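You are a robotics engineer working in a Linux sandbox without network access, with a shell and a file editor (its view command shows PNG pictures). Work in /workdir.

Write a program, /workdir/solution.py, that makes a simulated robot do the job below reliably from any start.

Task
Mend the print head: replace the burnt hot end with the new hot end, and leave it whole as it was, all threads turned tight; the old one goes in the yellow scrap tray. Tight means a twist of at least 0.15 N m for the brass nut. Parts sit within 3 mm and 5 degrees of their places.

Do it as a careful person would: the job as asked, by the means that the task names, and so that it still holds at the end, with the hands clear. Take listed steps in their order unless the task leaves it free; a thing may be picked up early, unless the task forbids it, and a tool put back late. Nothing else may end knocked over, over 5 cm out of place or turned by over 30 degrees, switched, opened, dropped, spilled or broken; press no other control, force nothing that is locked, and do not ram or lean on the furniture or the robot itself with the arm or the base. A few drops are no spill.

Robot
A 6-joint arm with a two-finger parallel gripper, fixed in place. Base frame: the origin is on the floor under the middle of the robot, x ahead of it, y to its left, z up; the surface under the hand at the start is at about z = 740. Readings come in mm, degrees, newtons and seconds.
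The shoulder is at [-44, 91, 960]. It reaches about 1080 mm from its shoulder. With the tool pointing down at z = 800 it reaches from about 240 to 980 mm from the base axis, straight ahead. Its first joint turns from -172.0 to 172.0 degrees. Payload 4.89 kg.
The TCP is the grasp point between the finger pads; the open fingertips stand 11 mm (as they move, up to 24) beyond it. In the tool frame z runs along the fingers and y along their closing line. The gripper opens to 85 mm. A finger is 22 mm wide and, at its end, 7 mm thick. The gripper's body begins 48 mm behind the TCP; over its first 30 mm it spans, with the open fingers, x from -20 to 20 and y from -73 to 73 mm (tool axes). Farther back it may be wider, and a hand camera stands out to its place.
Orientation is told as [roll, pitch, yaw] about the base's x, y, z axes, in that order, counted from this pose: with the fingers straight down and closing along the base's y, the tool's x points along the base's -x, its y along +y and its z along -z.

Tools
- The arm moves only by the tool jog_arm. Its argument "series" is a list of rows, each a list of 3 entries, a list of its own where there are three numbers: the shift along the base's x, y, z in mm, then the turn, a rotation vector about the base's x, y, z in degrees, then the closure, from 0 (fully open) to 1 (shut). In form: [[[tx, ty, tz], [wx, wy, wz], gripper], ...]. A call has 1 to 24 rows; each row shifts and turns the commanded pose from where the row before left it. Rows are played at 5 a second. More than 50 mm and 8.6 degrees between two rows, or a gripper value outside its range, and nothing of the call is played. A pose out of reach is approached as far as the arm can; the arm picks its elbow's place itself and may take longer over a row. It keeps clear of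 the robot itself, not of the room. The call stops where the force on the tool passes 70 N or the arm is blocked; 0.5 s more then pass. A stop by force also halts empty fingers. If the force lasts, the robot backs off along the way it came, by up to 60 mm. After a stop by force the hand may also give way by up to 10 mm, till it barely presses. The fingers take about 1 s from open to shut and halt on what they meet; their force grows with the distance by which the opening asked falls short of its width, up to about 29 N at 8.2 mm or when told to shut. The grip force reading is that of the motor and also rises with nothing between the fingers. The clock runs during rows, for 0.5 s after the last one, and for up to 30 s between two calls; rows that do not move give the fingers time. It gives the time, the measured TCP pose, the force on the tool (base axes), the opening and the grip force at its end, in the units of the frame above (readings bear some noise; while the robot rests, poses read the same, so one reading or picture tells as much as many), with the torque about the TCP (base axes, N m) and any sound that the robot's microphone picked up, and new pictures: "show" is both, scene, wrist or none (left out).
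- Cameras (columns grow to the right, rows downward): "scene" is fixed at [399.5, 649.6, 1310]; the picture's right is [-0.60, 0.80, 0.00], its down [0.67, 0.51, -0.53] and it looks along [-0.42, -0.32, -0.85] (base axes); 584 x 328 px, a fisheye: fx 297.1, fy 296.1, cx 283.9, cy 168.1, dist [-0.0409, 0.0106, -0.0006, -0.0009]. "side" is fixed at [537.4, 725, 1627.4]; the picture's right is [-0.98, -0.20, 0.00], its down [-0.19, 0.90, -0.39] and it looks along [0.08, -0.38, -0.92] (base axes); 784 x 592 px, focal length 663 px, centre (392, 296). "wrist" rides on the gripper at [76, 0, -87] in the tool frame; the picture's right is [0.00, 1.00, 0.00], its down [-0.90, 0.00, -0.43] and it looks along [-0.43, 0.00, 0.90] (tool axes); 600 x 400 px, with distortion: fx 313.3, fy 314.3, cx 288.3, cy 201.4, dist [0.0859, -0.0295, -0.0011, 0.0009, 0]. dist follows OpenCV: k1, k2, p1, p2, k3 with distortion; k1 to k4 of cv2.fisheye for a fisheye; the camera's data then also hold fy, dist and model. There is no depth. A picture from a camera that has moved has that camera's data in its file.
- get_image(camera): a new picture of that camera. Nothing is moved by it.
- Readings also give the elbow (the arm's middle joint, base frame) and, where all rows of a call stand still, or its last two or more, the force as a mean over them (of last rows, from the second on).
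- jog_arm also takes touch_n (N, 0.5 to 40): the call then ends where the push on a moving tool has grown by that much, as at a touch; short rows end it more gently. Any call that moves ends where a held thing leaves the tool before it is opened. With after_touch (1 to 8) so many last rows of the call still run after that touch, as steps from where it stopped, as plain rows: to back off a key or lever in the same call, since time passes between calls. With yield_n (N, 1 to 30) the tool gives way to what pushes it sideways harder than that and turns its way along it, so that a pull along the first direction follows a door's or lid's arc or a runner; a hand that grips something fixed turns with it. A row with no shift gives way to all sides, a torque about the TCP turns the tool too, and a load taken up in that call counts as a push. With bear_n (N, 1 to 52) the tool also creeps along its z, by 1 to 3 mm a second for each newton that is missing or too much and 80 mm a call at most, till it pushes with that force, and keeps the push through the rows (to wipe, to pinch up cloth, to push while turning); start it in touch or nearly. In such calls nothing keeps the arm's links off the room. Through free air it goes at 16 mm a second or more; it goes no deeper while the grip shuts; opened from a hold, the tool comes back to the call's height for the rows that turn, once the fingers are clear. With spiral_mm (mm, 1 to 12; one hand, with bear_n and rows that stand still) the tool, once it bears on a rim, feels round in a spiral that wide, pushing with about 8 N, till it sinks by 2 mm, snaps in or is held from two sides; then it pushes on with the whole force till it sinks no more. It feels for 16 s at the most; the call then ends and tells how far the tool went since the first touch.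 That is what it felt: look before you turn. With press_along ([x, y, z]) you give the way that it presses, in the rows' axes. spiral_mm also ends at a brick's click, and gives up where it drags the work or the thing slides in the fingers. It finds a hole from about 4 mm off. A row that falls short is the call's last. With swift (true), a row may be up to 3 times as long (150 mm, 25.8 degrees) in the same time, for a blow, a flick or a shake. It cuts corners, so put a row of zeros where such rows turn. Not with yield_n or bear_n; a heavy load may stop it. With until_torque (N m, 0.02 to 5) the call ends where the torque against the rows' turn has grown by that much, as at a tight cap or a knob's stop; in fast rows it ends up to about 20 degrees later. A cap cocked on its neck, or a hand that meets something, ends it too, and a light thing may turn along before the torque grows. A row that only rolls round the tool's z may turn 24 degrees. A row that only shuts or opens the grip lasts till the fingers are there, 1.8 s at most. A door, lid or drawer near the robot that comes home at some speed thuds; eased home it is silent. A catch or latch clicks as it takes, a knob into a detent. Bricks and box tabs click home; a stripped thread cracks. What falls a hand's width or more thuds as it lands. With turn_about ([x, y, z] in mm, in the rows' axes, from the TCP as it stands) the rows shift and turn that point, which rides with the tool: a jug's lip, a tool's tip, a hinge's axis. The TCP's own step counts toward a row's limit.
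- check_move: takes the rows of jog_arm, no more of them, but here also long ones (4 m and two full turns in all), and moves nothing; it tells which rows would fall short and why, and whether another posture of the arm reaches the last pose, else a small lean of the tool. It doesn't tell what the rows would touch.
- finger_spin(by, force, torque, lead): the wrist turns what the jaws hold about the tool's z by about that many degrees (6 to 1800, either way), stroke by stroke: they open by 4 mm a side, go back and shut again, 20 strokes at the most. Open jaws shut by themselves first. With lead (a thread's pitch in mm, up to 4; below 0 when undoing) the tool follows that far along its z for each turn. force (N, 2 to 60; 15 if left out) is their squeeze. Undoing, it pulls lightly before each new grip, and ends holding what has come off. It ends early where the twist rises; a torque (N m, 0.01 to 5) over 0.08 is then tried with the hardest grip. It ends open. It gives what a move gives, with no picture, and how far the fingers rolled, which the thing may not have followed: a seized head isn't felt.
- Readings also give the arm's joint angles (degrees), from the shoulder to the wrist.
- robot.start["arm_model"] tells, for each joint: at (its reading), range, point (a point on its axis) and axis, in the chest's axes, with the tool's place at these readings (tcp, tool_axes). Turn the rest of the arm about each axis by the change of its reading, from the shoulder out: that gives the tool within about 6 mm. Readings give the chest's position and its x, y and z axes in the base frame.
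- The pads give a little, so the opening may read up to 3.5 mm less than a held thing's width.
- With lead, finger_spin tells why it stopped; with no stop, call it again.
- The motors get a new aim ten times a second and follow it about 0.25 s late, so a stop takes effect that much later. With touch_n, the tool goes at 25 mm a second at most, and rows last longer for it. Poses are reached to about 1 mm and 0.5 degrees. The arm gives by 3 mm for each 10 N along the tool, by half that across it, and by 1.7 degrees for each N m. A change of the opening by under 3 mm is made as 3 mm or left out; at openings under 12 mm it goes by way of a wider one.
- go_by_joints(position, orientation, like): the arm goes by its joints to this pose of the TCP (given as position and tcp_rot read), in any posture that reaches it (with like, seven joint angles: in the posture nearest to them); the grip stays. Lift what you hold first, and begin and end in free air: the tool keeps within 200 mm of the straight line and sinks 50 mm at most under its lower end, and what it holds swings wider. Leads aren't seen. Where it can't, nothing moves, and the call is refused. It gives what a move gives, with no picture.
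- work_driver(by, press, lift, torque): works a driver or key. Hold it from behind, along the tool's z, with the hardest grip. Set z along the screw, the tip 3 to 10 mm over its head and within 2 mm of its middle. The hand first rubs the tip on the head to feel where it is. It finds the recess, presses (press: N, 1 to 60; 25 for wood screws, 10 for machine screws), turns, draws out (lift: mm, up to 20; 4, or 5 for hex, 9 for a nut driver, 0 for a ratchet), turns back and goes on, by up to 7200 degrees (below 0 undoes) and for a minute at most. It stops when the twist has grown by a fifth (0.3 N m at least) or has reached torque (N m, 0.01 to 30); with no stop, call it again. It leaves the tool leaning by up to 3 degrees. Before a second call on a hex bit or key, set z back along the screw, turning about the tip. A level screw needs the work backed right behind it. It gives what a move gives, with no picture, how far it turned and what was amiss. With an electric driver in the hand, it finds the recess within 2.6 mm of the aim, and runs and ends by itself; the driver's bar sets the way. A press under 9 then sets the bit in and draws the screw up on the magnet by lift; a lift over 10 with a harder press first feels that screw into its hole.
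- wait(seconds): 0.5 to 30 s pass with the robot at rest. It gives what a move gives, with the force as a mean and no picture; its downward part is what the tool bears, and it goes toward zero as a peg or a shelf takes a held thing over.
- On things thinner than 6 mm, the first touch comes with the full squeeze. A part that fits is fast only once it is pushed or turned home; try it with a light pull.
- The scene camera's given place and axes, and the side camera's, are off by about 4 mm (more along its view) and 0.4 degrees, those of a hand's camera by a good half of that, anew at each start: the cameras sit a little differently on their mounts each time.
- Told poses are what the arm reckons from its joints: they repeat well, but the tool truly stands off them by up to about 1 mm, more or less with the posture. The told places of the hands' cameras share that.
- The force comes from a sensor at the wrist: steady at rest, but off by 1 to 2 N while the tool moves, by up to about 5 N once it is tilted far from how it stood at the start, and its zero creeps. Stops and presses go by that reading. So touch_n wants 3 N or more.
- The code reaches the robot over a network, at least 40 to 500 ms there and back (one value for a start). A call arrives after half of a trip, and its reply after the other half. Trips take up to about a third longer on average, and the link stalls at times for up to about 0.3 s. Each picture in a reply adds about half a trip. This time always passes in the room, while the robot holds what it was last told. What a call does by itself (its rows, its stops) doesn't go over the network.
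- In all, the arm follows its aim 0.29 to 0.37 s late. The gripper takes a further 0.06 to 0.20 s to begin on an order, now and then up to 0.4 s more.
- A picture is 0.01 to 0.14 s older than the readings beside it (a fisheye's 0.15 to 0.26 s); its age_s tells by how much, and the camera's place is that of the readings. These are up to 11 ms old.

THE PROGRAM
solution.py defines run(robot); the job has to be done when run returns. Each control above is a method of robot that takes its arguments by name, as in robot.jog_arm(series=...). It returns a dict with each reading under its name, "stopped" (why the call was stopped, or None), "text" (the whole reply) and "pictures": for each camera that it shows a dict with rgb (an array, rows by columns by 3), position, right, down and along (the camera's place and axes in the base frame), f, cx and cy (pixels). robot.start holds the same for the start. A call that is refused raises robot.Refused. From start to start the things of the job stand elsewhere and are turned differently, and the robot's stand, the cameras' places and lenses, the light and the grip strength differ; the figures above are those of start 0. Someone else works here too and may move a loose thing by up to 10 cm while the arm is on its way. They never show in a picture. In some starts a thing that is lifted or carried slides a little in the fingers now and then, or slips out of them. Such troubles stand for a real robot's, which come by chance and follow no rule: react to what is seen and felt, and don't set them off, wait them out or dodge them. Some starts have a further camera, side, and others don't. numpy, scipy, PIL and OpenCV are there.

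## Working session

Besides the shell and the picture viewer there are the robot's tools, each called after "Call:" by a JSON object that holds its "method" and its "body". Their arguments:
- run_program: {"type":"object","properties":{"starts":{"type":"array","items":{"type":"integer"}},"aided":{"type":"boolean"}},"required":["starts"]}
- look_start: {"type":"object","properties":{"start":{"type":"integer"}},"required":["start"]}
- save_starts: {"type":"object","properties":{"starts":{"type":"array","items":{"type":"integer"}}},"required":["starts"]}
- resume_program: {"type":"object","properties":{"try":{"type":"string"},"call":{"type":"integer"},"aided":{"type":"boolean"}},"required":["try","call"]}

Start 0 reads:
time: 0.0
position: [312.0, 489.6, 989.2]
tcp_rot: [0.0, 0.0, 0.0]
contact_force: [0.0, 0.0, -0.2]
torque: [0.0, 0.0, -0.01]
width: 85.1
finger_force: 0.1
joint angles: [48.7, 9.6, 0.0, 102.5, 112.1, 90.0, 48.7]
elbow: [101.9, 58.0, 1378.9]
chest position: [0.0, -0.1, 960.2]
chest axes: [[1.0, 0.0, 0.0], [0.0, 1.0, 0.0], [0.0, 0.0, 1.0]]
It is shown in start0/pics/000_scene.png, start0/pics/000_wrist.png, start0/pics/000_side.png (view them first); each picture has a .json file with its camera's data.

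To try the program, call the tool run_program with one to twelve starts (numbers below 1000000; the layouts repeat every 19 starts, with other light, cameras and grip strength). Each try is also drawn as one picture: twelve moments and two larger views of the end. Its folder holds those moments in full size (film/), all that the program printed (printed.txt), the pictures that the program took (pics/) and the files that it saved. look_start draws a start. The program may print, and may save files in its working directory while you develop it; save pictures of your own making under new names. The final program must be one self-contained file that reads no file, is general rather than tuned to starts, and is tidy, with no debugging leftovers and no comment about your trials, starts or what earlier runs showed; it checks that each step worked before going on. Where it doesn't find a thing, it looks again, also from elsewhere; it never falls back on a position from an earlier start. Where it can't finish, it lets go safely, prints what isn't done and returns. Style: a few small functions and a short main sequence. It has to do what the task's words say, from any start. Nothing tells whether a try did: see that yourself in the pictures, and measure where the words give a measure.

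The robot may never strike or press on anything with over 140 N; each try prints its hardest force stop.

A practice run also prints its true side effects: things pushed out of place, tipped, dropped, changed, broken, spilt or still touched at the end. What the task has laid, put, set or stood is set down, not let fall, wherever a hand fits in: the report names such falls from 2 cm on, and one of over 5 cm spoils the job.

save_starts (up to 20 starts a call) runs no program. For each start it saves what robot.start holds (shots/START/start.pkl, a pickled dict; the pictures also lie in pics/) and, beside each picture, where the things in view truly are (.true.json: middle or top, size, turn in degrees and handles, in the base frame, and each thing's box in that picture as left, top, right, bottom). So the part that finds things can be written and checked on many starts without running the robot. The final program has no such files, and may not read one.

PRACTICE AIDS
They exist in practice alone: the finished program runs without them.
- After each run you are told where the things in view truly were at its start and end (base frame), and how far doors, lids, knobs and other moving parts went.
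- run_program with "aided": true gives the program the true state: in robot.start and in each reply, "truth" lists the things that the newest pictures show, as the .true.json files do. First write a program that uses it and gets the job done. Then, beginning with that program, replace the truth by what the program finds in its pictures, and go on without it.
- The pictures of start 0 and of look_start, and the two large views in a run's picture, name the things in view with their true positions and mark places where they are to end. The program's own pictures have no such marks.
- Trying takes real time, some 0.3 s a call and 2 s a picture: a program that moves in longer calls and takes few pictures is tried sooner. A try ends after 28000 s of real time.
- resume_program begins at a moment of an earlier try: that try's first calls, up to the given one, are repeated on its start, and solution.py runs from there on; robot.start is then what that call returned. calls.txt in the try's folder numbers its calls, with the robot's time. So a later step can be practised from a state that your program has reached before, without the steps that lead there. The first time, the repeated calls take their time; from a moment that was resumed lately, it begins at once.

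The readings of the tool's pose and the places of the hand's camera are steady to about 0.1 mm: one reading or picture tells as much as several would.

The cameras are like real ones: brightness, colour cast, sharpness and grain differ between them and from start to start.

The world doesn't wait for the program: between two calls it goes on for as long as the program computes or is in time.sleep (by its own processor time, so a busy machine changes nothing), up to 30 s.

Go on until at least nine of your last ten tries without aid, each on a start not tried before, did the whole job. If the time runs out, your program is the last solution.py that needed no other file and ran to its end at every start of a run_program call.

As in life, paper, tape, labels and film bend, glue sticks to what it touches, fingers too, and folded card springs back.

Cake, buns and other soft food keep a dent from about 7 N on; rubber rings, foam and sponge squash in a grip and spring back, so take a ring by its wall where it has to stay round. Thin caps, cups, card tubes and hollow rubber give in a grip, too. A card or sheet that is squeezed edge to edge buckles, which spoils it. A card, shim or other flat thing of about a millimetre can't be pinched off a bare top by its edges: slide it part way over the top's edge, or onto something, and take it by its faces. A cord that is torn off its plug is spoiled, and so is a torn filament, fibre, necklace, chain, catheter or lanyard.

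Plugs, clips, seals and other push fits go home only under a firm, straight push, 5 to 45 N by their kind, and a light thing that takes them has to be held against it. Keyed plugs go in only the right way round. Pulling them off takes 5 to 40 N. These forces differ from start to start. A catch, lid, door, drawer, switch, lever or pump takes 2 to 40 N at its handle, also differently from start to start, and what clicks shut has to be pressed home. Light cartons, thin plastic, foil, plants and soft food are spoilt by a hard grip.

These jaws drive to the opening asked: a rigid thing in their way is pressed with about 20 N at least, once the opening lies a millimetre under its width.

```bash
cd /workdir; ls -laR . | head -50; for f in start0/pics/*.json; do echo $f; cat $f; echo; done; nproc; python3 -V
```

```text
.:
total 16
drwxr-xr-x  4 agent agent 4096 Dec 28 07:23 .
drwxr-xr-x 22 root  root  4096 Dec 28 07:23 ..
drwxr-xr-x  2 agent agent 4096 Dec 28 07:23 pics
drwxr-xr-x  3 agent agent 4096 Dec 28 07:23 start0

./pics:
total 8
drwxr-xr-x 2 agent agent 4096 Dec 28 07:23 .
drwxr-xr-x 4 agent agent 4096 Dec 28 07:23 ..

./start0:
total 12
drwxr-xr-x 3 agent agent 4096 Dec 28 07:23 .
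drwxr-xr-x 4 agent agent 4096 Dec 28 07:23 ..
drwxr-xr-x 2 agent agent 4096 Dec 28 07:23 pics

./start0/pics:
total 1308
drwxr-xr-x 2 agent agent   4096 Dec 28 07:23 .
drwxr-xr-x 3 agent agent   4096 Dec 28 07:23 ..
-rw-r--r-- 1 agent agent    273 Jan  1  1970 000_scene.json
-rw-r--r-- 1 agent agent 312249 Jan  1  1970 000_scene.png
-rw-r--r-- 1 agent agent    196 Jan  1  1970 000_side.json
-rw-r--r-- 1 agent agent 649110 Jan  1  1970 000_side.png
-rw-r--r-- 1 agent agent    273 Jan  1  1970 000_wrist.json
-rw-r--r-- 1 agent agent 351102 Jan  1  1970 000_wrist.png
start0/pics/000_scene.json
{"position": [399.5, 649.6, 1310.0], "right": [-0.6044, 0.7967, 0.0], "down": [0.6749, 0.512, -0.5313], "along": [-0.4233, -0.3211, -0.8472], "f": 297.1, "cx": 283.9, "cy": 168.1, "fy": 296.1, "dist": [-0.0409, 0.0106, -0.0006, -0.0009], "model": "fisheye", "age_s": 0.161}
start0/pics/000_side.json
{"position": [537.4, 725.0, 1627.4], "right": [-0.979, -0.2041, 0.0], "down": [-0.1882, 0.9028, -0.3868], "along": [0.0789, -0.3786, -0.9222], "f": 662.6, "cx": 392.0, "cy": 296.0, "age_s": 0.058}
start0/pics/000_wrist.json
{"position": [237.6, 489.4, 1075.6], "right": [0.0011, 1.0, -0.0005], "down": [0.9019, -0.0008, 0.4321], "along": [0.4321, -0.001, -0.9019], "f": 313.3, "cx": 288.3, "cy": 201.4, "fy": 314.3, "dist": [0.0859, -0.0295, -0.0011, 0.0009, 0], "model": "radial", "age_s": 0.044}
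2
Python 3.13.15
```

View /workdir/start0/pics/000_scene.png

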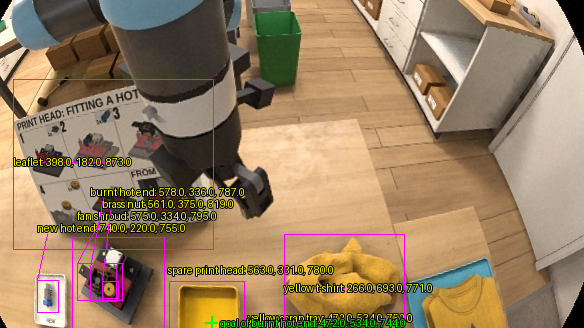

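View /workdir/start0/pics/000_wrist.png

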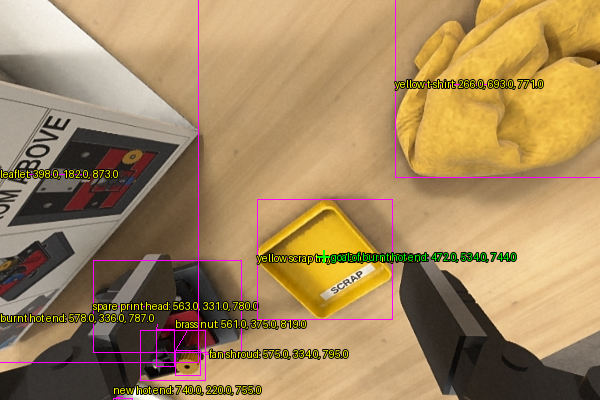

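View /workdir/start0/pics/000_side.png

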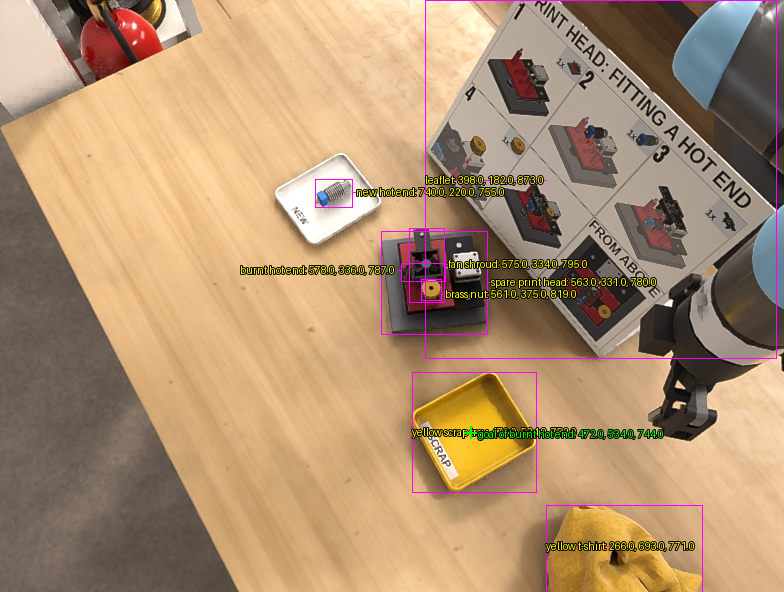

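Call:
{"method": "save_starts", "body": {"starts": [0,1,2,3,4,5,6,7,8,9,10,11,12,13,14,15,16,17,18]}}

```text
shots/0: start.pkl, pics/000_scene.true.json, pics/000_wrist.true.json, pics/000_side.true.json
shots/1: start.pkl, pics/000_scene.true.json, pics/000_wrist.true.json, pics/000_side.true.json
shots/2: start.pkl, pics/000_scene.true.json, pics/000_wrist.true.json, pics/000_side.true.json
shots/3: start.pkl, pics/000_scene.true.json, pics/000_wrist.true.json, pics/000_side.true.json
shots/4: start.pkl, pics/000_scene.true.json, pics/000_wrist.true.json, pics/000_side.true.json
shots/5: start.pkl, pics/000_scene.true.json, pics/000_wrist.true.json, pics/000_side.true.json
shots/6: start.pkl, pics/000_scene.true.json, pics/000_wrist.true.json, pics/000_side.true.json
shots/7: start.pkl, pics/000_scene.true.json, pics/000_wrist.true.json, pics/000_side.true.json
shots/8: start.pkl, pics/000_scene.true.json, pics/000_wrist.true.json, pics/000_side.true.json
shots/9: start.pkl, pics/000_scene.true.json, pics/000_wrist.true.json, pics/000_side.true.json
shots/10: start.pkl, pics/000_scene.true.json, pics/000_wrist.true.json, pics/000_side.true.json
shots/11: start.pkl, pics/000_scene.true.json, pics/000_wrist.true.json, pics/000_side.true.json
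shots/12: start.pkl, pics/000_scene.true.json, pics/000_wrist.true.json, pics/000_side.true.json
shots/13: start.pkl, pics/000_scene.true.json, pics/000_wrist.true.json, pics/000_side.true.json
shots/14: start.pkl, pics/000_scene.true.json, pics/000_wrist.true.json, pics/000_side.true.json
shots/15: start.pkl, pics/000_scene.true.json, pics/000_wrist.true.json, pics/000_side.true.json
shots/16: start.pkl, pics/000_scene.true.json, pics/000_wrist.true.json, pics/000_side.true.json
shots/17: start.pkl, pics/000_scene.true.json, pics/000_wrist.true.json, pics/000_side.true.json
shots/18: start.pkl, pics/000_scene.true.json, pics/000_wrist.true.json, pics/000_side.true.json
```

```bash
cd /workdir; ls shots/0 shots/0/pics; cat shots/0/pics/000_side.true.json; echo; python3 -c "
import pickle
s=pickle.load(open('shots/0/start.pkl','rb'))
for k,v in s.items():
    if k=='pictures':
        for c,p in v.items(): print(c,{a:(b.shape if hasattr(b,'shape') else b) for a,b in p.items()})
    else: print(k,repr(v))
"; pip list 2>/dev/null
```

```text
shots/0:
pics
start.pkl

shots/0/pics:
000_scene.json
000_scene.png
000_scene.true.json
000_side.json
000_side.png
000_side.true.json
000_wrist.json
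000_wrist.png
000_wrist.true.json
{"time_s": 0.0, "things": [{"name": "spare print head", "centre": [563.0, 331.0, 780.0], "size": [145.0, 135.0, 81.0], "yaw": 109.0, "tilt": 0, "foot_top_z": [740.0, 821.0], "box": [381, 231, 487, 334]}, {"name": "new hot end", "centre": [740.0, 220.0, 755.0], "size": [22.0, 60.0, 22.0], "yaw": 137.0, "tilt": 0, "foot_top_z": [744.0, 766.0], "box": [315, 179, 352, 207]}, {"name": "fan shroud", "centre": [575.0, 334.0, 795.0], "size": [108.0, 42.0, 33.0], "yaw": 109.0, "tilt": 0, "foot_top_z": [779.0, 812.0], "box": [409, 228, 444, 302]}, {"name": "brass nut", "centre": [561.0, 375.0, 819.0], "size": [25.0, 25.0, 14.0], "yaw": 109.0, "tilt": 0, "foot_top_z": [812.0, 826.0], "box": [421, 279, 441, 300]}, {"name": "burnt hot end", "centre": [578.0, 336.0, 787.0], "size": [22.0, 60.0, 22.0], "yaw": 109.0, "tilt": 0, "foot_top_z": [776.0, 798.0], "box": [401, 263, 445, 281]}, {"name": "yellow scrap tray", "top": [472.0, 534.0, 744.0], "size": [104.0, 120.0], "yaw": 130.0}, {"name": "yellow scrap tray", "centre": [472.0, 534.0, 752.0], "size": [115.0, 130.0, 25.0], "yaw": 130.0, "tilt": 0, "foot_top_z": [740.0, 765.0], "box": [412, 372, 536, 492]}, {"name": "yellow t-shirt", "centre": [266.0, 693.0, 771.0], "corners": [[318.0, 782.0, 753.0], [203.0, 792.0, 743.0], [172.0, 651.0, 757.0], [339.0, 608.0, 789.0]], "top_z": 837.0, "own_corners": [[223.0, 689.0, 742.0], [272.0, 723.0, 741.0], [305.0, 777.0, 741.0], [259.0, 634.0, 741.0]], "lies_open": 0.2, "neck": [317.0, 722.0, 762.0], "box": [546, 505, 702, 592]}, {"name": "leaflet", "centre": [398.0, 182.0, 873.0], "size": [420.0, 193.0, 265.0], "yaw": 136.0, "tilt": 0, "foot_top_z": [740.0, 1005.0], "box": [425, 0, 776, 358]}]}
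stopped None
text 'time: 0.0\nposition: [312.0, 489.6, 989.2]\ntcp_rot: [0.0, 0.0, 0.0]\ncontact_force: [0.0, 0.0, -0.2]\ntorque: [0.0, 0.0, -0.01]\nwidth: 85.1\nfinger_force: 0.1\njoint angles: [48.7, 9.6, 0.0, 102.5, 112.1, 90.0, 48.7]\nelbow: [101.9, 58.0, 1378.9]\nchest position: [0.0, -0.1, 960.2]\nchest axes: [[1.0, 0.0, 0.0], [0.0, 1.0, 0.0], [0.0, 0.0, 1.0]]'
time 0.0
position [312.0, 489.6, 989.2]
tcp_rot [0.0, 0.0, 0.0]
contact_force [0.0, 0.0, -0.2]
torque [0.0, 0.0, -0.01]
width 85.1
finger_force 0.1
joint angles [48.7, 9.6, 0.0, 102.5, 112.1, 90.0, 48.7]
elbow [101.9, 58.0, 1378.9]
chest position [0.0, -0.1, 960.2]
chest axes [[1.0, 0.0, 0.0], [0.0, 1.0, 0.0], [0.0, 0.0, 1.0]]
scene {'position': (3,), 'right': (3,), 'down': (3,), 'along': (3,), 'f': 297.1, 'cx': 283.9, 'cy': 168.1, 'fy': 296.1, 'dist': (4,), 'model': 'fisheye', 'age_s': 0.161, 'rgb': (328, 584, 3)}
wrist {'position': (3,), 'right': (3,), 'down': (3,), 'along': (3,), 'f': 313.3, 'cx': 288.3, 'cy': 201.4, 'fy': 314.3, 'dist': (5,), 'model': 'radial', 'age_s': 0.044, 'rgb': (400, 600, 3)}
side {'position': (3,), 'right': (3,), 'down': (3,), 'along': (3,), 'f': 662.6, 'cx': 392.0, 'cy': 296.0, 'age_s': 0.058, 'rgb': (592, 784, 3)}
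arm_model {'at': [48.67, 9.65, 0.0, 102.51, 112.13, 90.03, 48.65], 'range': [[-170.0, 170.0], [-95.0, 112.0], [0.0, 0.0], [2.0, 164.0], [-66.0, 273.0], [-170.0, 170.0], [-175.0, 175.0]], 'point': [[60.0, 0.0, 0.0], [-43.6, 91.1, 0.0], [-43.6, 91.1, 0.0], [101.8, 58.1, 419.0], [341.5, 330.7, 271.2], [246.2, 414.6, 271.2], [312.2, 489.6, 171.1]], 'axis': [[0.0, 0.0, 1.0], [-0.7509, 0.6604, 0.0], [0.0, 0.0, 0.0], [-0.7509, 0.6604, 0.0], [0.7509, -0.6604, 0.0], [-0.6604, -0.7509, 0.0005], [0.0001, -0.0007, -1.0]], 'slides': [False, False, False, False, False, False, False], 'tcp': [312.2, 489.5, 29.1], 'tool_axes': [[-1.0, -0.0004, -0.0001], [-0.0004, 1.0, -0.0007], [0.0001, -0.0007, -1.0]]}
```

```bash
cd /workdir; python3 -c "
import pickle,json,glob
for i in range(19):
    s=pickle.load(open(f'shots/{i}/start.pkl','rb'))
    print(i,s['position'],s['tcp_rot'],s.get('chest position'),list(s['pictures']), s['pictures']['scene']['position'], s['pictures']['wrist']['f'])
    seen={}
    for f in glob.glob(f'shots/{i}/pics/*.true.json'):
        d=json.load(open(f))
        for t in (d if isinstance(d,list) else d.get('things',d)):
            seen[t['name']]=t
    for n,t in seen.items(): print('    ',{k:v for k,v in t.items() if k not in('box',)})
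"
```

```text
0 [312.0, 489.6, 989.2] [0.0, 0.0, 0.0] [0.0, -0.1, 960.2] ['scene', 'wrist', 'side'] [ 399.5  649.6 1310. ] 313.3
     {'name': 'spare print head', 'centre': [563.0, 331.0, 780.0], 'size': [145.0, 135.0, 81.0], 'yaw': 109.0, 'tilt': 0, 'foot_top_z': [740.0, 821.0]}
     {'name': 'new hot end', 'centre': [740.0, 220.0, 755.0], 'size': [22.0, 60.0, 22.0], 'yaw': 137.0, 'tilt': 0, 'foot_top_z': [744.0, 766.0]}
     {'name': 'fan shroud', 'centre': [575.0, 334.0, 795.0], 'size': [108.0, 42.0, 33.0], 'yaw': 109.0, 'tilt': 0, 'foot_top_z': [779.0, 812.0]}
     {'name': 'brass nut', 'centre': [561.0, 375.0, 819.0], 'size': [25.0, 25.0, 14.0], 'yaw': 109.0, 'tilt': 0, 'foot_top_z': [812.0, 826.0]}
     {'name': 'burnt hot end', 'centre': [578.0, 336.0, 787.0], 'size': [22.0, 60.0, 22.0], 'yaw': 109.0, 'tilt': 0, 'foot_top_z': [776.0, 798.0]}
     {'name': 'yellow scrap tray', 'centre': [472.0, 534.0, 752.0], 'size': [115.0, 130.0, 25.0], 'yaw': 130.0, 'tilt': 0, 'foot_top_z': [740.0, 765.0]}
     {'name': 'yellow t-shirt', 'centre': [266.0, 693.0, 771.0], 'corners': [[318.0, 782.0, 753.0], [203.0, 792.0, 743.0], [172.0, 651.0, 757.0], [339.0, 608.0, 789.0]], 'top_z': 837.0, 'own_corners': [[223.0, 689.0, 742.0], [272.0, 723.0, 741.0], [305.0, 777.0, 741.0], [259.0, 634.0, 741.0]], 'lies_open': 0.2, 'neck': [317.0, 722.0, 762.0]}
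     {'name': 'leaflet', 'centre': [398.0, 182.0, 873.0], 'size': [420.0, 193.0, 265.0], 'yaw': 136.0, 'tilt': 0, 'foot_top_z': [740.0, 1005.0]}
1 [537.4, 158.3, 996.2] [0.2, 0.1, 0.1] [-0.1, 0.0, 959.9] ['scene', 'wrist', 'side'] [ 400.7 -499.3 1470.4] 313.3
     {'name': 'spare print head', 'centre': [533.0, 478.0, 780.0], 'size': [145.0, 135.0, 81.0], 'yaw': 152.0, 'tilt': 0, 'foot_top_z': [740.0, 821.0]}
     {'name': 'new hot end', 'centre': [670.0, 374.0, 755.0], 'size': [22.0, 60.0, 22.0], 'yaw': 134.0, 'tilt': 0, 'foot_top_z': [744.0, 766.0]}
     {'name': 'fan shroud', 'centre': [539.0, 488.0, 795.0], 'size': [108.0, 42.0, 33.0], 'yaw': 152.0, 'tilt': 0, 'foot_top_z': [779.0, 812.0]}
     {'name': 'brass nut', 'centre': [501.0, 509.0, 819.0], 'size': [25.0, 25.0, 14.0], 'yaw': 152.0, 'tilt': 0, 'foot_top_z': [812.0, 826.0]}
     {'name': 'burnt hot end', 'centre': [540.0, 492.0, 787.0], 'size': [22.0, 60.0, 22.0], 'yaw': 152.0, 'tilt': 0, 'foot_top_z': [776.0, 798.0]}
     {'name': 'yellow scrap tray', 'top': [395.0, 664.0, 744.0], 'size': [104.0, 120.0], 'yaw': 118.0}
     {'name': 'leaflet', 'centre': [333.0, 310.0, 873.0], 'size': [420.0, 193.0, 265.0], 'yaw': 138.0, 'tilt': 0, 'foot_top_z': [740.0, 1005.0]}
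     {'name': 'spares tray', 'centre': [676.0, 379.0, 746.0], 'size': [115.0, 130.0, 12.0], 'yaw': 134.0, 'tilt': 0, 'foot_top_z': [740.0, 752.0]}
2 [21.7, 603.5, 1018.6] [0.0, 0.0, 0.0] [0.1, 0.2, 960.2] ['scene', 'wrist', 'side'] [ 399.8  649.6 1469.9] 313.3
     {'name': 'spare print head', 'centre': [584.0, 551.0, 780.0], 'size': [145.0, 135.0, 81.0], 'yaw': 175.0, 'tilt': 0, 'foot_top_z': [740.0, 821.0]}
     {'name': 'new hot end', 'centre': [734.0, 400.0, 755.0], 'size': [22.0, 60.0, 22.0], 'yaw': 130.0, 'tilt': 0, 'foot_top_z': [744.0, 766.0]}
     {'name': 'fan shroud', 'centre': [585.0, 563.0, 795.0], 'size': [108.0, 42.0, 33.0], 'yaw': 175.0, 'tilt': 0, 'foot_top_z': [779.0, 812.0]}
     {'name': 'brass nut', 'centre': [542.0, 567.0, 819.0], 'size': [25.0, 25.0, 14.0], 'yaw': 175.0, 'tilt': 0, 'foot_top_z': [812.0, 826.0]}
     {'name': 'burnt hot end', 'centre': [586.0, 567.0, 787.0], 'size': [22.0, 60.0, 22.0], 'yaw': 175.0, 'tilt': 0, 'foot_top_z': [776.0, 798.0]}
     {'name': 'yellow scrap tray', 'top': [432.0, 703.0, 744.0], 'size': [104.0, 120.0], 'yaw': 144.0}
     {'name': 'yellow t-shirt', 'centre': [231.0, 870.0, 771.0], 'corners': [[282.0, 959.0, 753.0], [168.0, 969.0, 743.0], [137.0, 828.0, 757.0], [304.0, 785.0, 789.0]], 'top_z': 837.0, 'own_corners': [[188.0, 866.0, 742.0], [236.0, 900.0, 741.0], [269.0, 954.0, 741.0], [223.0, 810.0, 741.0]], 'lies_open': 0.2, 'neck': [282.0, 898.0, 762.0]}
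3 [489.1, 357.0, 1002.2] [0.0, 0.0, 0.0] [0.0, 0.1, 959.9] ['scene', 'wrist', 'side'] [ 400.7  649.1 1310.6] 313.3
     {'name': 'spare print head', 'centre': [615.0, 417.0, 780.0], 'size': [145.0, 135.0, 81.0], 'yaw': 112.0, 'tilt': 0, 'foot_top_z': [740.0, 821.0]}
     {'name': 'new hot end', 'centre': [780.0, 335.0, 755.0], 'size': [22.0, 60.0, 22.0], 'yaw': 139.0, 'tilt': 0, 'foot_top_z': [744.0, 766.0]}
     {'name': 'fan shroud', 'centre': [626.0, 422.0, 795.0], 'size': [108.0, 42.0, 33.0], 'yaw': 112.0, 'tilt': 0, 'foot_top_z': [779.0, 812.0]}
     {'name': 'brass nut', 'centre': [610.0, 462.0, 819.0], 'size': [25.0, 25.0, 14.0], 'yaw': 112.0, 'tilt': 0, 'foot_top_z': [812.0, 826.0]}
     {'name': 'burnt hot end', 'centre': [630.0, 423.0, 787.0], 'size': [22.0, 60.0, 22.0], 'yaw': 112.0, 'tilt': 0, 'foot_top_z': [776.0, 798.0]}
     {'name': 'yellow scrap tray', 'centre': [492.0, 603.0, 752.0], 'size': [115.0, 130.0, 25.0], 'yaw': 137.0, 'tilt': 0, 'foot_top_z': [740.0, 765.0]}
     {'name': 'leaflet', 'centre': [417.0, 280.0, 873.0], 'size': [420.0, 193.0, 265.0], 'yaw': 135.0, 'tilt': 0, 'foot_top_z': [740.0, 1005.0]}
     {'name': 'spares tray', 'centre': [785.0, 341.0, 746.0], 'size': [115.0, 130.0, 12.0], 'yaw': 139.0, 'tilt': 0, 'foot_top_z': [740.0, 752.0]}
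4 [214.6, 545.2, 1072.2] [0.2, 0.0, -0.1] [-0.0, 0.2, 960.0] ['scene', 'wrist', 'side'] [ 220.8  649.1 1310.7] 313.3
     {'name': 'spare print head', 'centre': [660.0, 444.0, 780.0], 'size': [145.0, 135.0, 81.0], 'yaw': 141.0, 'tilt': 0, 'foot_top_z': [740.0, 821.0]}
     {'name': 'new hot end', 'centre': [799.0, 340.0, 755.0], 'size': [22.0, 60.0, 22.0], 'yaw': 129.0, 'tilt': 0, 'foot_top_z': [744.0, 766.0]}
     {'name': 'fan shroud', 'centre': [668.0, 453.0, 795.0], 'size': [108.0, 42.0, 33.0], 'yaw': 141.0, 'tilt': 0, 'foot_top_z': [779.0, 812.0]}
     {'name': 'brass nut', 'centre': [635.0, 480.0, 819.0], 'size': [25.0, 25.0, 14.0], 'yaw': 141.0, 'tilt': 0, 'foot_top_z': [812.0, 826.0]}
     {'name': 'burnt hot end', 'centre': [670.0, 456.0, 787.0], 'size': [22.0, 60.0, 22.0], 'yaw': 141.0, 'tilt': 0, 'foot_top_z': [776.0, 798.0]}
     {'name': 'yellow scrap tray', 'centre': [503.0, 619.0, 752.0], 'size': [115.0, 130.0, 25.0], 'yaw': 163.0, 'tilt': 0, 'foot_top_z': [740.0, 765.0]}
     {'name': 'yellow t-shirt', 'centre': [302.0, 800.0, 771.0], 'corners': [[353.0, 888.0, 753.0], [239.0, 898.0, 743.0], [207.0, 757.0, 757.0], [375.0, 715.0, 789.0]], 'top_z': 837.0, 'own_corners': [[258.0, 795.0, 742.0], [307.0, 829.0, 741.0], [340.0, 883.0, 741.0], [294.0, 740.0, 741.0]], 'lies_open': 0.2, 'neck': [352.0, 828.0, 762.0]}
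     {'name': 'leaflet', 'centre': [422.0, 273.0, 873.0], 'size': [420.0, 193.0, 265.0], 'yaw': 131.0, 'tilt': 0, 'foot_top_z': [740.0, 1005.0]}
5 [556.4, 72.6, 1008.7] [0.1, -0.1, -0.1] [0.0, 0.1, 960.1] ['scene', 'wrist', 'side'] [ 221.   499.3 1310.6] 313.3
     {'name': 'spare print head', 'centre': [627.0, 552.0, 780.0], 'size': [145.0, 135.0, 81.0], 'yaw': 171.0, 'tilt': 0, 'foot_top_z': [740.0, 821.0]}
     {'name': 'new hot end', 'centre': [695.0, 329.0, 755.0], 'size': [22.0, 60.0, 22.0], 'yaw': 150.0, 'tilt': 0, 'foot_top_z': [744.0, 766.0]}
     {'name': 'fan shroud', 'centre': [629.0, 564.0, 795.0], 'size': [108.0, 42.0, 33.0], 'yaw': 171.0, 'tilt': 0, 'foot_top_z': [779.0, 812.0]}
     {'name': 'brass nut', 'centre': [587.0, 571.0, 819.0], 'size': [25.0, 25.0, 14.0], 'yaw': 171.0, 'tilt': 0, 'foot_top_z': [812.0, 826.0]}
     {'name': 'burnt hot end', 'centre': [630.0, 568.0, 787.0], 'size': [22.0, 60.0, 22.0], 'yaw': 171.0, 'tilt': 0, 'foot_top_z': [776.0, 798.0]}
     {'name': 'yellow scrap tray', 'top': [427.0, 607.0, 744.0], 'size': [104.0, 120.0], 'yaw': 131.0}
     {'name': 'leaflet', 'centre': [368.0, 282.0, 873.0], 'size': [420.0, 193.0, 265.0], 'yaw': 136.0, 'tilt': 0, 'foot_top_z': [740.0, 1005.0]}
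     {'name': 'spares tray', 'centre': [700.0, 336.0, 746.0], 'size': [115.0, 130.0, 12.0], 'yaw': 150.0, 'tilt': 0, 'foot_top_z': [740.0, 752.0]}
6 [559.3, -33.3, 1005.9] [0.0, 0.0, 0.0] [0.1, -0.0, 959.9] ['scene', 'wrist', 'side'] [ 220.9  650.2 1470.1] 313.3
     {'name': 'spare print head', 'centre': [636.0, 499.0, 780.0], 'size': [145.0, 135.0, 81.0], 'yaw': 134.0, 'tilt': 0, 'foot_top_z': [740.0, 821.0]}
     {'name': 'new hot end', 'centre': [747.0, 307.0, 755.0], 'size': [22.0, 60.0, 22.0], 'yaw': 137.0, 'tilt': 0, 'foot_top_z': [744.0, 766.0]}
     {'name': 'fan shroud', 'centre': [644.0, 508.0, 795.0], 'size': [108.0, 42.0, 33.0], 'yaw': 134.0, 'tilt': 0, 'foot_top_z': [779.0, 812.0]}
     {'name': 'brass nut', 'centre': [615.0, 539.0, 819.0], 'size': [25.0, 25.0, 14.0], 'yaw': 134.0, 'tilt': 0, 'foot_top_z': [812.0, 826.0]}
     {'name': 'burnt hot end', 'centre': [647.0, 510.0, 787.0], 'size': [22.0, 60.0, 22.0], 'yaw': 134.0, 'tilt': 0, 'foot_top_z': [776.0, 798.0]}
     {'name': 'yellow scrap tray', 'top': [473.0, 588.0, 744.0], 'size': [104.0, 120.0], 'yaw': 154.0}
     {'name': 'leaflet', 'centre': [407.0, 210.0, 873.0], 'size': [420.0, 193.0, 265.0], 'yaw': 135.0, 'tilt': 0, 'foot_top_z': [740.0, 1005.0]}
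7 [410.2, 218.6, 1019.3] [0.0, 0.0, 0.0] [0.1, 0.1, 960.0] ['scene', 'wrist', 'side'] [  50.9  499.5 1310.5] 313.3
     {'name': 'spare print head', 'centre': [446.0, 483.0, 780.0], 'size': [145.0, 135.0, 81.0], 'yaw': 114.0, 'tilt': 0, 'foot_top_z': [740.0, 821.0]}
     {'name': 'new hot end', 'centre': [610.0, 379.0, 755.0], 'size': [22.0, 60.0, 22.0], 'yaw': 114.0, 'tilt': 0, 'foot_top_z': [744.0, 766.0]}
     {'name': 'fan shroud', 'centre': [457.0, 488.0, 795.0], 'size': [108.0, 42.0, 33.0], 'yaw': 114.0, 'tilt': 0, 'foot_top_z': [779.0, 812.0]}
     {'name': 'brass nut', 'centre': [439.0, 527.0, 819.0], 'size': [25.0, 25.0, 14.0], 'yaw': 114.0, 'tilt': 0, 'foot_top_z': [812.0, 826.0]}
     {'name': 'burnt hot end', 'centre': [460.0, 490.0, 787.0], 'size': [22.0, 60.0, 22.0], 'yaw': 114.0, 'tilt': 0, 'foot_top_z': [776.0, 798.0]}
     {'name': 'yellow scrap tray', 'top': [355.0, 654.0, 744.0], 'size': [104.0, 120.0], 'yaw': 137.0}
     {'name': 'leaflet', 'centre': [267.0, 297.0, 873.0], 'size': [420.0, 193.0, 265.0], 'yaw': 131.0, 'tilt': 0, 'foot_top_z': [740.0, 1005.0]}
     {'name': 'spares tray', 'centre': [618.0, 383.0, 746.0], 'size': [115.0, 130.0, 12.0], 'yaw': 114.0, 'tilt': 0, 'foot_top_z': [740.0, 752.0]}
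8 [292.4, 400.6, 1078.6] [-0.1, 0.1, 0.0] [0.2, 0.1, 960.1] ['scene', 'wrist', 'side'] [  50.3  649.  1310.4] 313.3
     {'name': 'spare print head', 'centre': [630.0, 387.0, 780.0], 'size': [145.0, 135.0, 81.0], 'yaw': 172.0, 'tilt': 0, 'foot_top_z': [740.0, 821.0]}
     {'name': 'new hot end', 'centre': [825.0, 308.0, 755.0], 'size': [22.0, 60.0, 22.0], 'yaw': 157.0, 'tilt': 0, 'foot_top_z': [744.0, 766.0]}
     {'name': 'fan shroud', 'centre': [631.0, 399.0, 795.0], 'size': [108.0, 42.0, 33.0], 'yaw': 172.0, 'tilt': 0, 'foot_top_z': [779.0, 812.0]}
     {'name': 'brass nut', 'centre': [589.0, 405.0, 819.0], 'size': [25.0, 25.0, 14.0], 'yaw': 172.0, 'tilt': 0, 'foot_top_z': [812.0, 826.0]}
     {'name': 'burnt hot end', 'centre': [632.0, 403.0, 787.0], 'size': [22.0, 60.0, 22.0], 'yaw': 172.0, 'tilt': 0, 'foot_top_z': [776.0, 798.0]}
     {'name': 'yellow scrap tray', 'centre': [534.0, 560.0, 752.0], 'size': [115.0, 130.0, 25.0], 'yaw': 124.0, 'tilt': 0, 'foot_top_z': [740.0, 765.0]}
     {'name': 'leaflet', 'centre': [478.0, 237.0, 873.0], 'size': [420.0, 193.0, 265.0], 'yaw': 135.0, 'tilt': 0, 'foot_top_z': [740.0, 1005.0]}
9 [102.5, 558.1, 1010.1] [0.0, 0.0, 0.0] [0.1, 0.0, 959.9] ['scene', 'wrist', 'side'] [ 399.4 -499.5 1470.2] 313.3
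     {'name': 'spare print head', 'centre': [639.0, 518.0, 780.0], 'size': [145.0, 135.0, 81.0], 'yaw': 91.0, 'tilt': 0, 'foot_top_z': [740.0, 821.0]}
     {'name': 'new hot end', 'centre': [693.0, 319.0, 755.0], 'size': [22.0, 60.0, 22.0], 'yaw': 129.0, 'tilt': 0, 'foot_top_z': [744.0, 766.0]}
     {'name': 'fan shroud', 'centre': [651.0, 519.0, 795.0], 'size': [108.0, 42.0, 33.0], 'yaw': 91.0, 'tilt': 0, 'foot_top_z': [779.0, 812.0]}
     {'name': 'brass nut', 'centre': [650.0, 562.0, 819.0], 'size': [25.0, 25.0, 14.0], 'yaw': 91.0, 'tilt': 0, 'foot_top_z': [812.0, 826.0]}
     {'name': 'burnt hot end', 'centre': [654.0, 519.0, 787.0], 'size': [22.0, 60.0, 22.0], 'yaw': 91.0, 'tilt': 0, 'foot_top_z': [776.0, 798.0]}
     {'name': 'yellow scrap tray', 'centre': [436.0, 626.0, 752.0], 'size': [115.0, 130.0, 25.0], 'yaw': 130.0, 'tilt': 0, 'foot_top_z': [740.0, 765.0]}
     {'name': 'yellow t-shirt', 'centre': [231.0, 800.0, 771.0], 'corners': [[282.0, 888.0, 753.0], [168.0, 898.0, 743.0], [137.0, 757.0, 757.0], [304.0, 715.0, 789.0]], 'top_z': 837.0, 'own_corners': [[188.0, 795.0, 742.0], [236.0, 829.0, 741.0], [269.0, 883.0, 741.0], [223.0, 740.0, 741.0]], 'lies_open': 0.2, 'neck': [282.0, 828.0, 762.0]}
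10 [546.6, -57.1, 992.0] [0.0, 0.1, -0.1] [0.0, -0.0, 960.0] ['scene', 'wrist', 'side'] [  50.3  649.6 1469.9] 313.3
     {'name': 'spare print head', 'centre': [651.0, 415.0, 780.0], 'size': [145.0, 135.0, 81.0], 'yaw': 166.0, 'tilt': 0, 'foot_top_z': [740.0, 821.0]}
     {'name': 'new hot end', 'centre': [788.0, 271.0, 755.0], 'size': [22.0, 60.0, 22.0], 'yaw': 125.0, 'tilt': 0, 'foot_top_z': [744.0, 766.0]}
     {'name': 'fan shroud', 'centre': [654.0, 426.0, 795.0], 'size': [108.0, 42.0, 33.0], 'yaw': 166.0, 'tilt': 0, 'foot_top_z': [779.0, 812.0]}
     {'name': 'brass nut', 'centre': [612.0, 437.0, 819.0], 'size': [25.0, 25.0, 14.0], 'yaw': 166.0, 'tilt': 0, 'foot_top_z': [812.0, 826.0]}
     {'name': 'burnt hot end', 'centre': [654.0, 430.0, 787.0], 'size': [22.0, 60.0, 22.0], 'yaw': 166.0, 'tilt': 0, 'foot_top_z': [776.0, 798.0]}
     {'name': 'yellow scrap tray', 'top': [498.0, 547.0, 744.0], 'size': [104.0, 120.0], 'yaw': 170.0}
     {'name': 'leaflet', 'centre': [471.0, 198.0, 873.0], 'size': [420.0, 193.0, 265.0], 'yaw': 137.0, 'tilt': 0, 'foot_top_z': [740.0, 1005.0]}
11 [544.9, 130.2, 1030.9] [0.0, 0.0, 0.2] [-0.1, -0.0, 960.0] ['scene', 'wrist', 'side'] [ 400.9  500.1 1470.2] 313.3
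     {'name': 'spare print head', 'centre': [692.0, 631.0, 780.0], 'size': [145.0, 135.0, 81.0], 'yaw': 136.0, 'tilt': 0, 'foot_top_z': [740.0, 821.0]}
     {'name': 'new hot end', 'centre': [722.0, 422.0, 755.0], 'size': [22.0, 60.0, 22.0], 'yaw': 142.0, 'tilt': 0, 'foot_top_z': [744.0, 766.0]}
     {'name': 'fan shroud', 'centre': [700.0, 639.0, 795.0], 'size': [108.0, 42.0, 33.0], 'yaw': 136.0, 'tilt': 0, 'foot_top_z': [779.0, 812.0]}
     {'name': 'brass nut', 'centre': [669.0, 669.0, 819.0], 'size': [25.0, 25.0, 14.0], 'yaw': 136.0, 'tilt': 0, 'foot_top_z': [812.0, 826.0]}
     {'name': 'burnt hot end', 'centre': [703.0, 642.0, 787.0], 'size': [22.0, 60.0, 22.0], 'yaw': 136.0, 'tilt': 0, 'foot_top_z': [776.0, 798.0]}
     {'name': 'yellow scrap tray', 'top': [490.0, 724.0, 744.0], 'size': [104.0, 120.0], 'yaw': 122.0}
     {'name': 'leaflet', 'centre': [417.0, 372.0, 873.0], 'size': [420.0, 193.0, 265.0], 'yaw': 139.0, 'tilt': 0, 'foot_top_z': [740.0, 1005.0]}
12 [527.9, 78.3, 1069.4] [0.0, -0.1, -0.1] [-0.0, -0.0, 960.3] ['scene', 'wrist', 'side'] [ 220.5  499.7 1469.9] 313.3
     {'name': 'spare print head', 'centre': [543.0, 443.0, 780.0], 'size': [145.0, 135.0, 81.0], 'yaw': 103.0, 'tilt': 0, 'foot_top_z': [740.0, 821.0]}
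     {'name': 'new hot end', 'centre': [697.0, 321.0, 755.0], 'size': [22.0, 60.0, 22.0], 'yaw': 135.0, 'tilt': 0, 'foot_top_z': [744.0, 766.0]}
     {'name': 'fan shroud', 'centre': [555.0, 446.0, 795.0], 'size': [108.0, 42.0, 33.0], 'yaw': 103.0, 'tilt': 0, 'foot_top_z': [779.0, 812.0]}
     {'name': 'brass nut', 'centre': [545.0, 488.0, 819.0], 'size': [25.0, 25.0, 14.0], 'yaw': 103.0, 'tilt': 0, 'foot_top_z': [812.0, 826.0]}
     {'name': 'burnt hot end', 'centre': [558.0, 447.0, 787.0], 'size': [22.0, 60.0, 22.0], 'yaw': 103.0, 'tilt': 0, 'foot_top_z': [776.0, 798.0]}
     {'name': 'yellow scrap tray', 'top': [416.0, 589.0, 744.0], 'size': [104.0, 120.0], 'yaw': 135.0}
     {'name': 'leaflet', 'centre': [364.0, 301.0, 873.0], 'size': [420.0, 193.0, 265.0], 'yaw': 138.0, 'tilt': 0, 'foot_top_z': [740.0, 1005.0]}
     {'name': 'spares tray', 'centre': [703.0, 327.0, 746.0], 'size': [115.0, 130.0, 12.0], 'yaw': 135.0, 'tilt': 0, 'foot_top_z': [740.0, 752.0]}
13 [130.5, 546.6, 1089.0] [0.0, 0.0, 0.1] [-0.2, 0.2, 959.9] ['scene', 'wrist', 'side'] [ 219.8  649.5 1469.9] 313.3
     {'name': 'spare print head', 'centre': [532.0, 368.0, 780.0], 'size': [145.0, 135.0, 81.0], 'yaw': 105.0, 'tilt': 0, 'foot_top_z': [740.0, 821.0]}
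     {'name': 'new hot end', 'centre': [699.0, 271.0, 755.0], 'size': [22.0, 60.0, 22.0], 'yaw': 143.0, 'tilt': 0, 'foot_top_z': [744.0, 766.0]}
     {'name': 'fan shroud', 'centre': [543.0, 371.0, 795.0], 'size': [108.0, 42.0, 33.0], 'yaw': 105.0, 'tilt': 0, 'foot_top_z': [779.0, 812.0]}
     {'name': 'brass nut', 'centre': [532.0, 412.0, 819.0], 'size': [25.0, 25.0, 14.0], 'yaw': 105.0, 'tilt': 0, 'foot_top_z': [812.0, 826.0]}
     {'name': 'burnt hot end', 'centre': [547.0, 372.0, 787.0], 'size': [22.0, 60.0, 22.0], 'yaw': 105.0, 'tilt': 0, 'foot_top_z': [776.0, 798.0]}
     {'name': 'yellow scrap tray', 'top': [446.0, 558.0, 744.0], 'size': [104.0, 120.0], 'yaw': 120.0}
     {'name': 'yellow t-shirt', 'centre': [231.0, 729.0, 771.0], 'corners': [[282.0, 817.0, 753.0], [168.0, 827.0, 743.0], [137.0, 686.0, 757.0], [304.0, 644.0, 789.0]], 'top_z': 837.0, 'own_corners': [[188.0, 725.0, 742.0], [236.0, 758.0, 741.0], [269.0, 812.0, 741.0], [223.0, 669.0, 741.0]], 'lies_open': 0.2, 'neck': [282.0, 757.0, 762.0]}
14 [249.9, 443.1, 1055.7] [0.0, 0.0, 0.1] [-0.1, 0.1, 959.9] ['scene', 'wrist', 'side'] [ 400.6  499.5 1310. ] 313.3
     {'name': 'spare print head', 'centre': [560.0, 420.0, 780.0], 'size': [145.0, 135.0, 81.0], 'yaw': 118.0, 'tilt': 0, 'foot_top_z': [740.0, 821.0]}
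     {'name': 'new hot end', 'centre': [740.0, 287.0, 755.0], 'size': [22.0, 60.0, 22.0], 'yaw': 153.0, 'tilt': 0, 'foot_top_z': [744.0, 766.0]}
     {'name': 'fan shroud', 'centre': [571.0, 426.0, 795.0], 'size': [108.0, 42.0, 33.0], 'yaw': 118.0, 'tilt': 0, 'foot_top_z': [779.0, 812.0]}
     {'name': 'brass nut', 'centre': [551.0, 464.0, 819.0], 'size': [25.0, 25.0, 14.0], 'yaw': 118.0, 'tilt': 0, 'foot_top_z': [812.0, 826.0]}
     {'name': 'burnt hot end', 'centre': [574.0, 428.0, 787.0], 'size': [22.0, 60.0, 22.0], 'yaw': 118.0, 'tilt': 0, 'foot_top_z': [776.0, 798.0]}
     {'name': 'yellow scrap tray', 'centre': [448.0, 564.0, 752.0], 'size': [115.0, 130.0, 25.0], 'yaw': 153.0, 'tilt': 0, 'foot_top_z': [740.0, 765.0]}
     {'name': 'leaflet', 'centre': [396.0, 255.0, 873.0], 'size': [420.0, 193.0, 265.0], 'yaw': 136.0, 'tilt': 0, 'foot_top_z': [740.0, 1005.0]}
     {'name': 'yellow t-shirt', 'centre': [266.0, 764.0, 771.0], 'corners': [[317.0, 853.0, 753.0], [203.0, 863.0, 743.0], [172.0, 722.0, 757.0], [339.0, 679.0, 789.0]], 'top_z': 837.0, 'own_corners': [[223.0, 760.0, 742.0], [271.0, 794.0, 741.0], [304.0, 848.0, 741.0], [258.0, 704.0, 741.0]], 'lies_open': 0.2, 'neck': [317.0, 793.0, 762.0]}
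15 [301.4, 563.8, 1062.8] [0.0, 0.0, 0.1] [0.1, -0.0, 960.1] ['scene', 'wrist', 'side'] [ 400.7  650.7 1470.3] 313.3
     {'name': 'spare print head', 'centre': [604.0, 565.0, 780.0], 'size': [145.0, 135.0, 81.0], 'yaw': 129.0, 'tilt': 0, 'foot_top_z': [740.0, 821.0]}
     {'name': 'new hot end', 'centre': [771.0, 440.0, 755.0], 'size': [22.0, 60.0, 22.0], 'yaw': 157.0, 'tilt': 0, 'foot_top_z': [744.0, 766.0]}
     {'name': 'fan shroud', 'centre': [614.0, 573.0, 795.0], 'size': [108.0, 42.0, 33.0], 'yaw': 129.0, 'tilt': 0, 'foot_top_z': [779.0, 812.0]}
     {'name': 'brass nut', 'centre': [587.0, 606.0, 819.0], 'size': [25.0, 25.0, 14.0], 'yaw': 129.0, 'tilt': 0, 'foot_top_z': [812.0, 826.0]}
     {'name': 'burnt hot end', 'centre': [617.0, 575.0, 787.0], 'size': [22.0, 60.0, 22.0], 'yaw': 129.0, 'tilt': 0, 'foot_top_z': [776.0, 798.0]}
     {'name': 'yellow scrap tray', 'centre': [479.0, 693.0, 752.0], 'size': [115.0, 130.0, 25.0], 'yaw': 139.0, 'tilt': 0, 'foot_top_z': [740.0, 765.0]}
     {'name': 'leaflet', 'centre': [401.0, 411.0, 873.0], 'size': [420.0, 193.0, 265.0], 'yaw': 130.0, 'tilt': 0, 'foot_top_z': [740.0, 1005.0]}
16 [549.5, 328.3, 1071.7] [0.0, 0.0, 0.0] [0.1, 0.1, 959.9] ['scene', 'wrist', 'side'] [ 220.5  500.7 1470.1] 313.3
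     {'name': 'spare print head', 'centre': [509.0, 469.0, 780.0], 'size': [145.0, 135.0, 81.0], 'yaw': 147.0, 'tilt': 0, 'foot_top_z': [740.0, 821.0]}
     {'name': 'new hot end', 'centre': [666.0, 380.0, 755.0], 'size': [22.0, 60.0, 22.0], 'yaw': 135.0, 'tilt': 0, 'foot_top_z': [744.0, 766.0]}
     {'name': 'fan shroud', 'centre': [516.0, 479.0, 795.0], 'size': [108.0, 42.0, 33.0], 'yaw': 147.0, 'tilt': 0, 'foot_top_z': [779.0, 812.0]}
     {'name': 'brass nut', 'centre': [480.0, 502.0, 819.0], 'size': [25.0, 25.0, 14.0], 'yaw': 147.0, 'tilt': 0, 'foot_top_z': [812.0, 826.0]}
     {'name': 'burnt hot end', 'centre': [518.0, 482.0, 787.0], 'size': [22.0, 60.0, 22.0], 'yaw': 147.0, 'tilt': 0, 'foot_top_z': [776.0, 798.0]}
     {'name': 'yellow scrap tray', 'top': [400.0, 633.0, 744.0], 'size': [104.0, 120.0], 'yaw': 152.0}
     {'name': 'leaflet', 'centre': [332.0, 324.0, 873.0], 'size': [420.0, 193.0, 265.0], 'yaw': 133.0, 'tilt': 0, 'foot_top_z': [740.0, 1005.0]}
     {'name': 'spares tray', 'centre': [671.0, 385.0, 746.0], 'size': [115.0, 130.0, 12.0], 'yaw': 135.0, 'tilt': 0, 'foot_top_z': [740.0, 752.0]}
17 [153.1, 516.4, 1025.9] [-0.1, 0.0, 0.1] [0.1, 0.0, 960.0] ['scene', 'wrist', 'side'] [ 219.8  649.6 1309.8] 313.3
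     {'name': 'spare print head', 'centre': [610.0, 428.0, 780.0], 'size': [145.0, 135.0, 81.0], 'yaw': 149.0, 'tilt': 0, 'foot_top_z': [740.0, 821.0]}
     {'name': 'new hot end', 'centre': [782.0, 332.0, 755.0], 'size': [22.0, 60.0, 22.0], 'yaw': 141.0, 'tilt': 0, 'foot_top_z': [744.0, 766.0]}
     {'name': 'fan shroud', 'centre': [616.0, 438.0, 795.0], 'size': [108.0, 42.0, 33.0], 'yaw': 149.0, 'tilt': 0, 'foot_top_z': [779.0, 812.0]}
     {'name': 'brass nut', 'centre': [579.0, 460.0, 819.0], 'size': [25.0, 25.0, 14.0], 'yaw': 149.0, 'tilt': 0, 'foot_top_z': [812.0, 826.0]}
     {'name': 'burnt hot end', 'centre': [618.0, 442.0, 787.0], 'size': [22.0, 60.0, 22.0], 'yaw': 149.0, 'tilt': 0, 'foot_top_z': [776.0, 798.0]}
     {'name': 'yellow scrap tray', 'centre': [489.0, 603.0, 752.0], 'size': [115.0, 130.0, 25.0], 'yaw': 145.0, 'tilt': 0, 'foot_top_z': [740.0, 765.0]}
     {'name': 'yellow t-shirt', 'centre': [302.0, 800.0, 771.0], 'corners': [[353.0, 888.0, 753.0], [239.0, 898.0, 743.0], [207.0, 757.0, 757.0], [375.0, 715.0, 789.0]], 'top_z': 837.0, 'own_corners': [[258.0, 795.0, 742.0], [307.0, 829.0, 741.0], [340.0, 883.0, 741.0], [294.0, 740.0, 741.0]], 'lies_open': 0.2, 'neck': [352.0, 828.0, 762.0]}
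     {'name': 'leaflet', 'centre': [461.0, 269.0, 873.0], 'size': [420.0, 193.0, 265.0], 'yaw': 141.0, 'tilt': 0, 'foot_top_z': [740.0, 1005.0]}
18 [504.8, 338.7, 1008.9] [0.0, 0.1, 0.1] [0.0, 0.2, 959.8] ['scene', 'wrist', 'side'] [  50.4  500.8 1470.2] 313.3
     {'name': 'spare print head', 'centre': [607.0, 509.0, 780.0], 'size': [145.0, 135.0, 81.0], 'yaw': 160.0, 'tilt': 0, 'foot_top_z': [740.0, 821.0]}
     {'name': 'new hot end', 'centre': [650.0, 290.0, 755.0], 'size': [22.0, 60.0, 22.0], 'yaw': 144.0, 'tilt': 0, 'foot_top_z': [744.0, 766.0]}
     {'name': 'fan shroud', 'centre': [611.0, 520.0, 795.0], 'size': [108.0, 42.0, 33.0], 'yaw': 160.0, 'tilt': 0, 'foot_top_z': [779.0, 812.0]}
     {'name': 'brass nut', 'centre': [571.0, 535.0, 819.0], 'size': [25.0, 25.0, 14.0], 'yaw': 160.0, 'tilt': 0, 'foot_top_z': [812.0, 826.0]}
     {'name': 'burnt hot end', 'centre': [613.0, 524.0, 787.0], 'size': [22.0, 60.0, 22.0], 'yaw': 160.0, 'tilt': 0, 'foot_top_z': [776.0, 798.0]}
     {'name': 'yellow scrap tray', 'centre': [401.0, 574.0, 752.0], 'size': [115.0, 130.0, 25.0], 'yaw': 140.0, 'tilt': 0, 'foot_top_z': [740.0, 765.0]}
     {'name': 'leaflet', 'centre': [363.0, 237.0, 873.0], 'size': [420.0, 193.0, 265.0], 'yaw': 133.0, 'tilt': 0, 'foot_top_z': [740.0, 1005.0]}
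     {'name': 'spares tray', 'centre': [655.0, 297.0, 746.0], 'size': [115.0, 130.0, 12.0], 'yaw': 144.0, 'tilt': 0, 'foot_top_z': [740.0, 752.0]}
```

```bash
cd /workdir; python3 -c "
import cv2,numpy as np
for cam,n,sc in (('side',4,0.6),('scene',3,1),('wrist',3,1)):
    ims=[cv2.imread(f'shots/{i}/pics/000_{cam}.png') for i in range(19)]
    ims=[cv2.resize(m,None,fx=sc,fy=sc,interpolation=cv2.INTER_AREA) for m in ims]
    print(set(m.shape for m in ims))
    h,w=ims[0].shape[:2]
    ims=[cv2.resize(m,(w,h)) for m in ims]
    for i,m in enumerate(ims): cv2.putText(m,str(i),(5,25),0,0.9,(0,0,255),2)
    while len(ims)%n: ims.append(ims[0]*0)
    cv2.imwrite(f'pics/all_{cam}.png',np.vstack([np.hstack(ims[i:i+n]) for i in range(0,len(ims),n)]))
"; python3 -c "
import scipy,numpy,cv2,PIL;print(scipy.__version__,numpy.__version__,cv2.__version__,PIL.__version__)
import importlib
for m in 'matplotlib torch sklearn mujoco numba skimage'.split(): print(m, importlib.util.find_spec(m))
"; which gcc g++ cc; free -g
```

```text
{(355, 470, 3)}
{(328, 584, 3)}
{(400, 600, 3)}
1.16.1 2.3.5 4.12.0 12.3.0
matplotlib None
torch None
sklearn None
numba None
skimage None
               total        used        free      shared  buff/cache   available
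Mem:               3           0           3           0           0           3
Swap:              0           0           0which: no gcc in (/usr/local/sbin:/usr/local/bin:/usr/sbin:/usr/bin:/sbin:/bin)
which: no g++ in (/usr/local/sbin:/usr/local/bin:/usr/sbin:/usr/bin:/sbin:/bin)
which: no cc in (/usr/local/sbin:/usr/local/bin:/usr/sbin:/usr/bin:/sbin:/bin)
```

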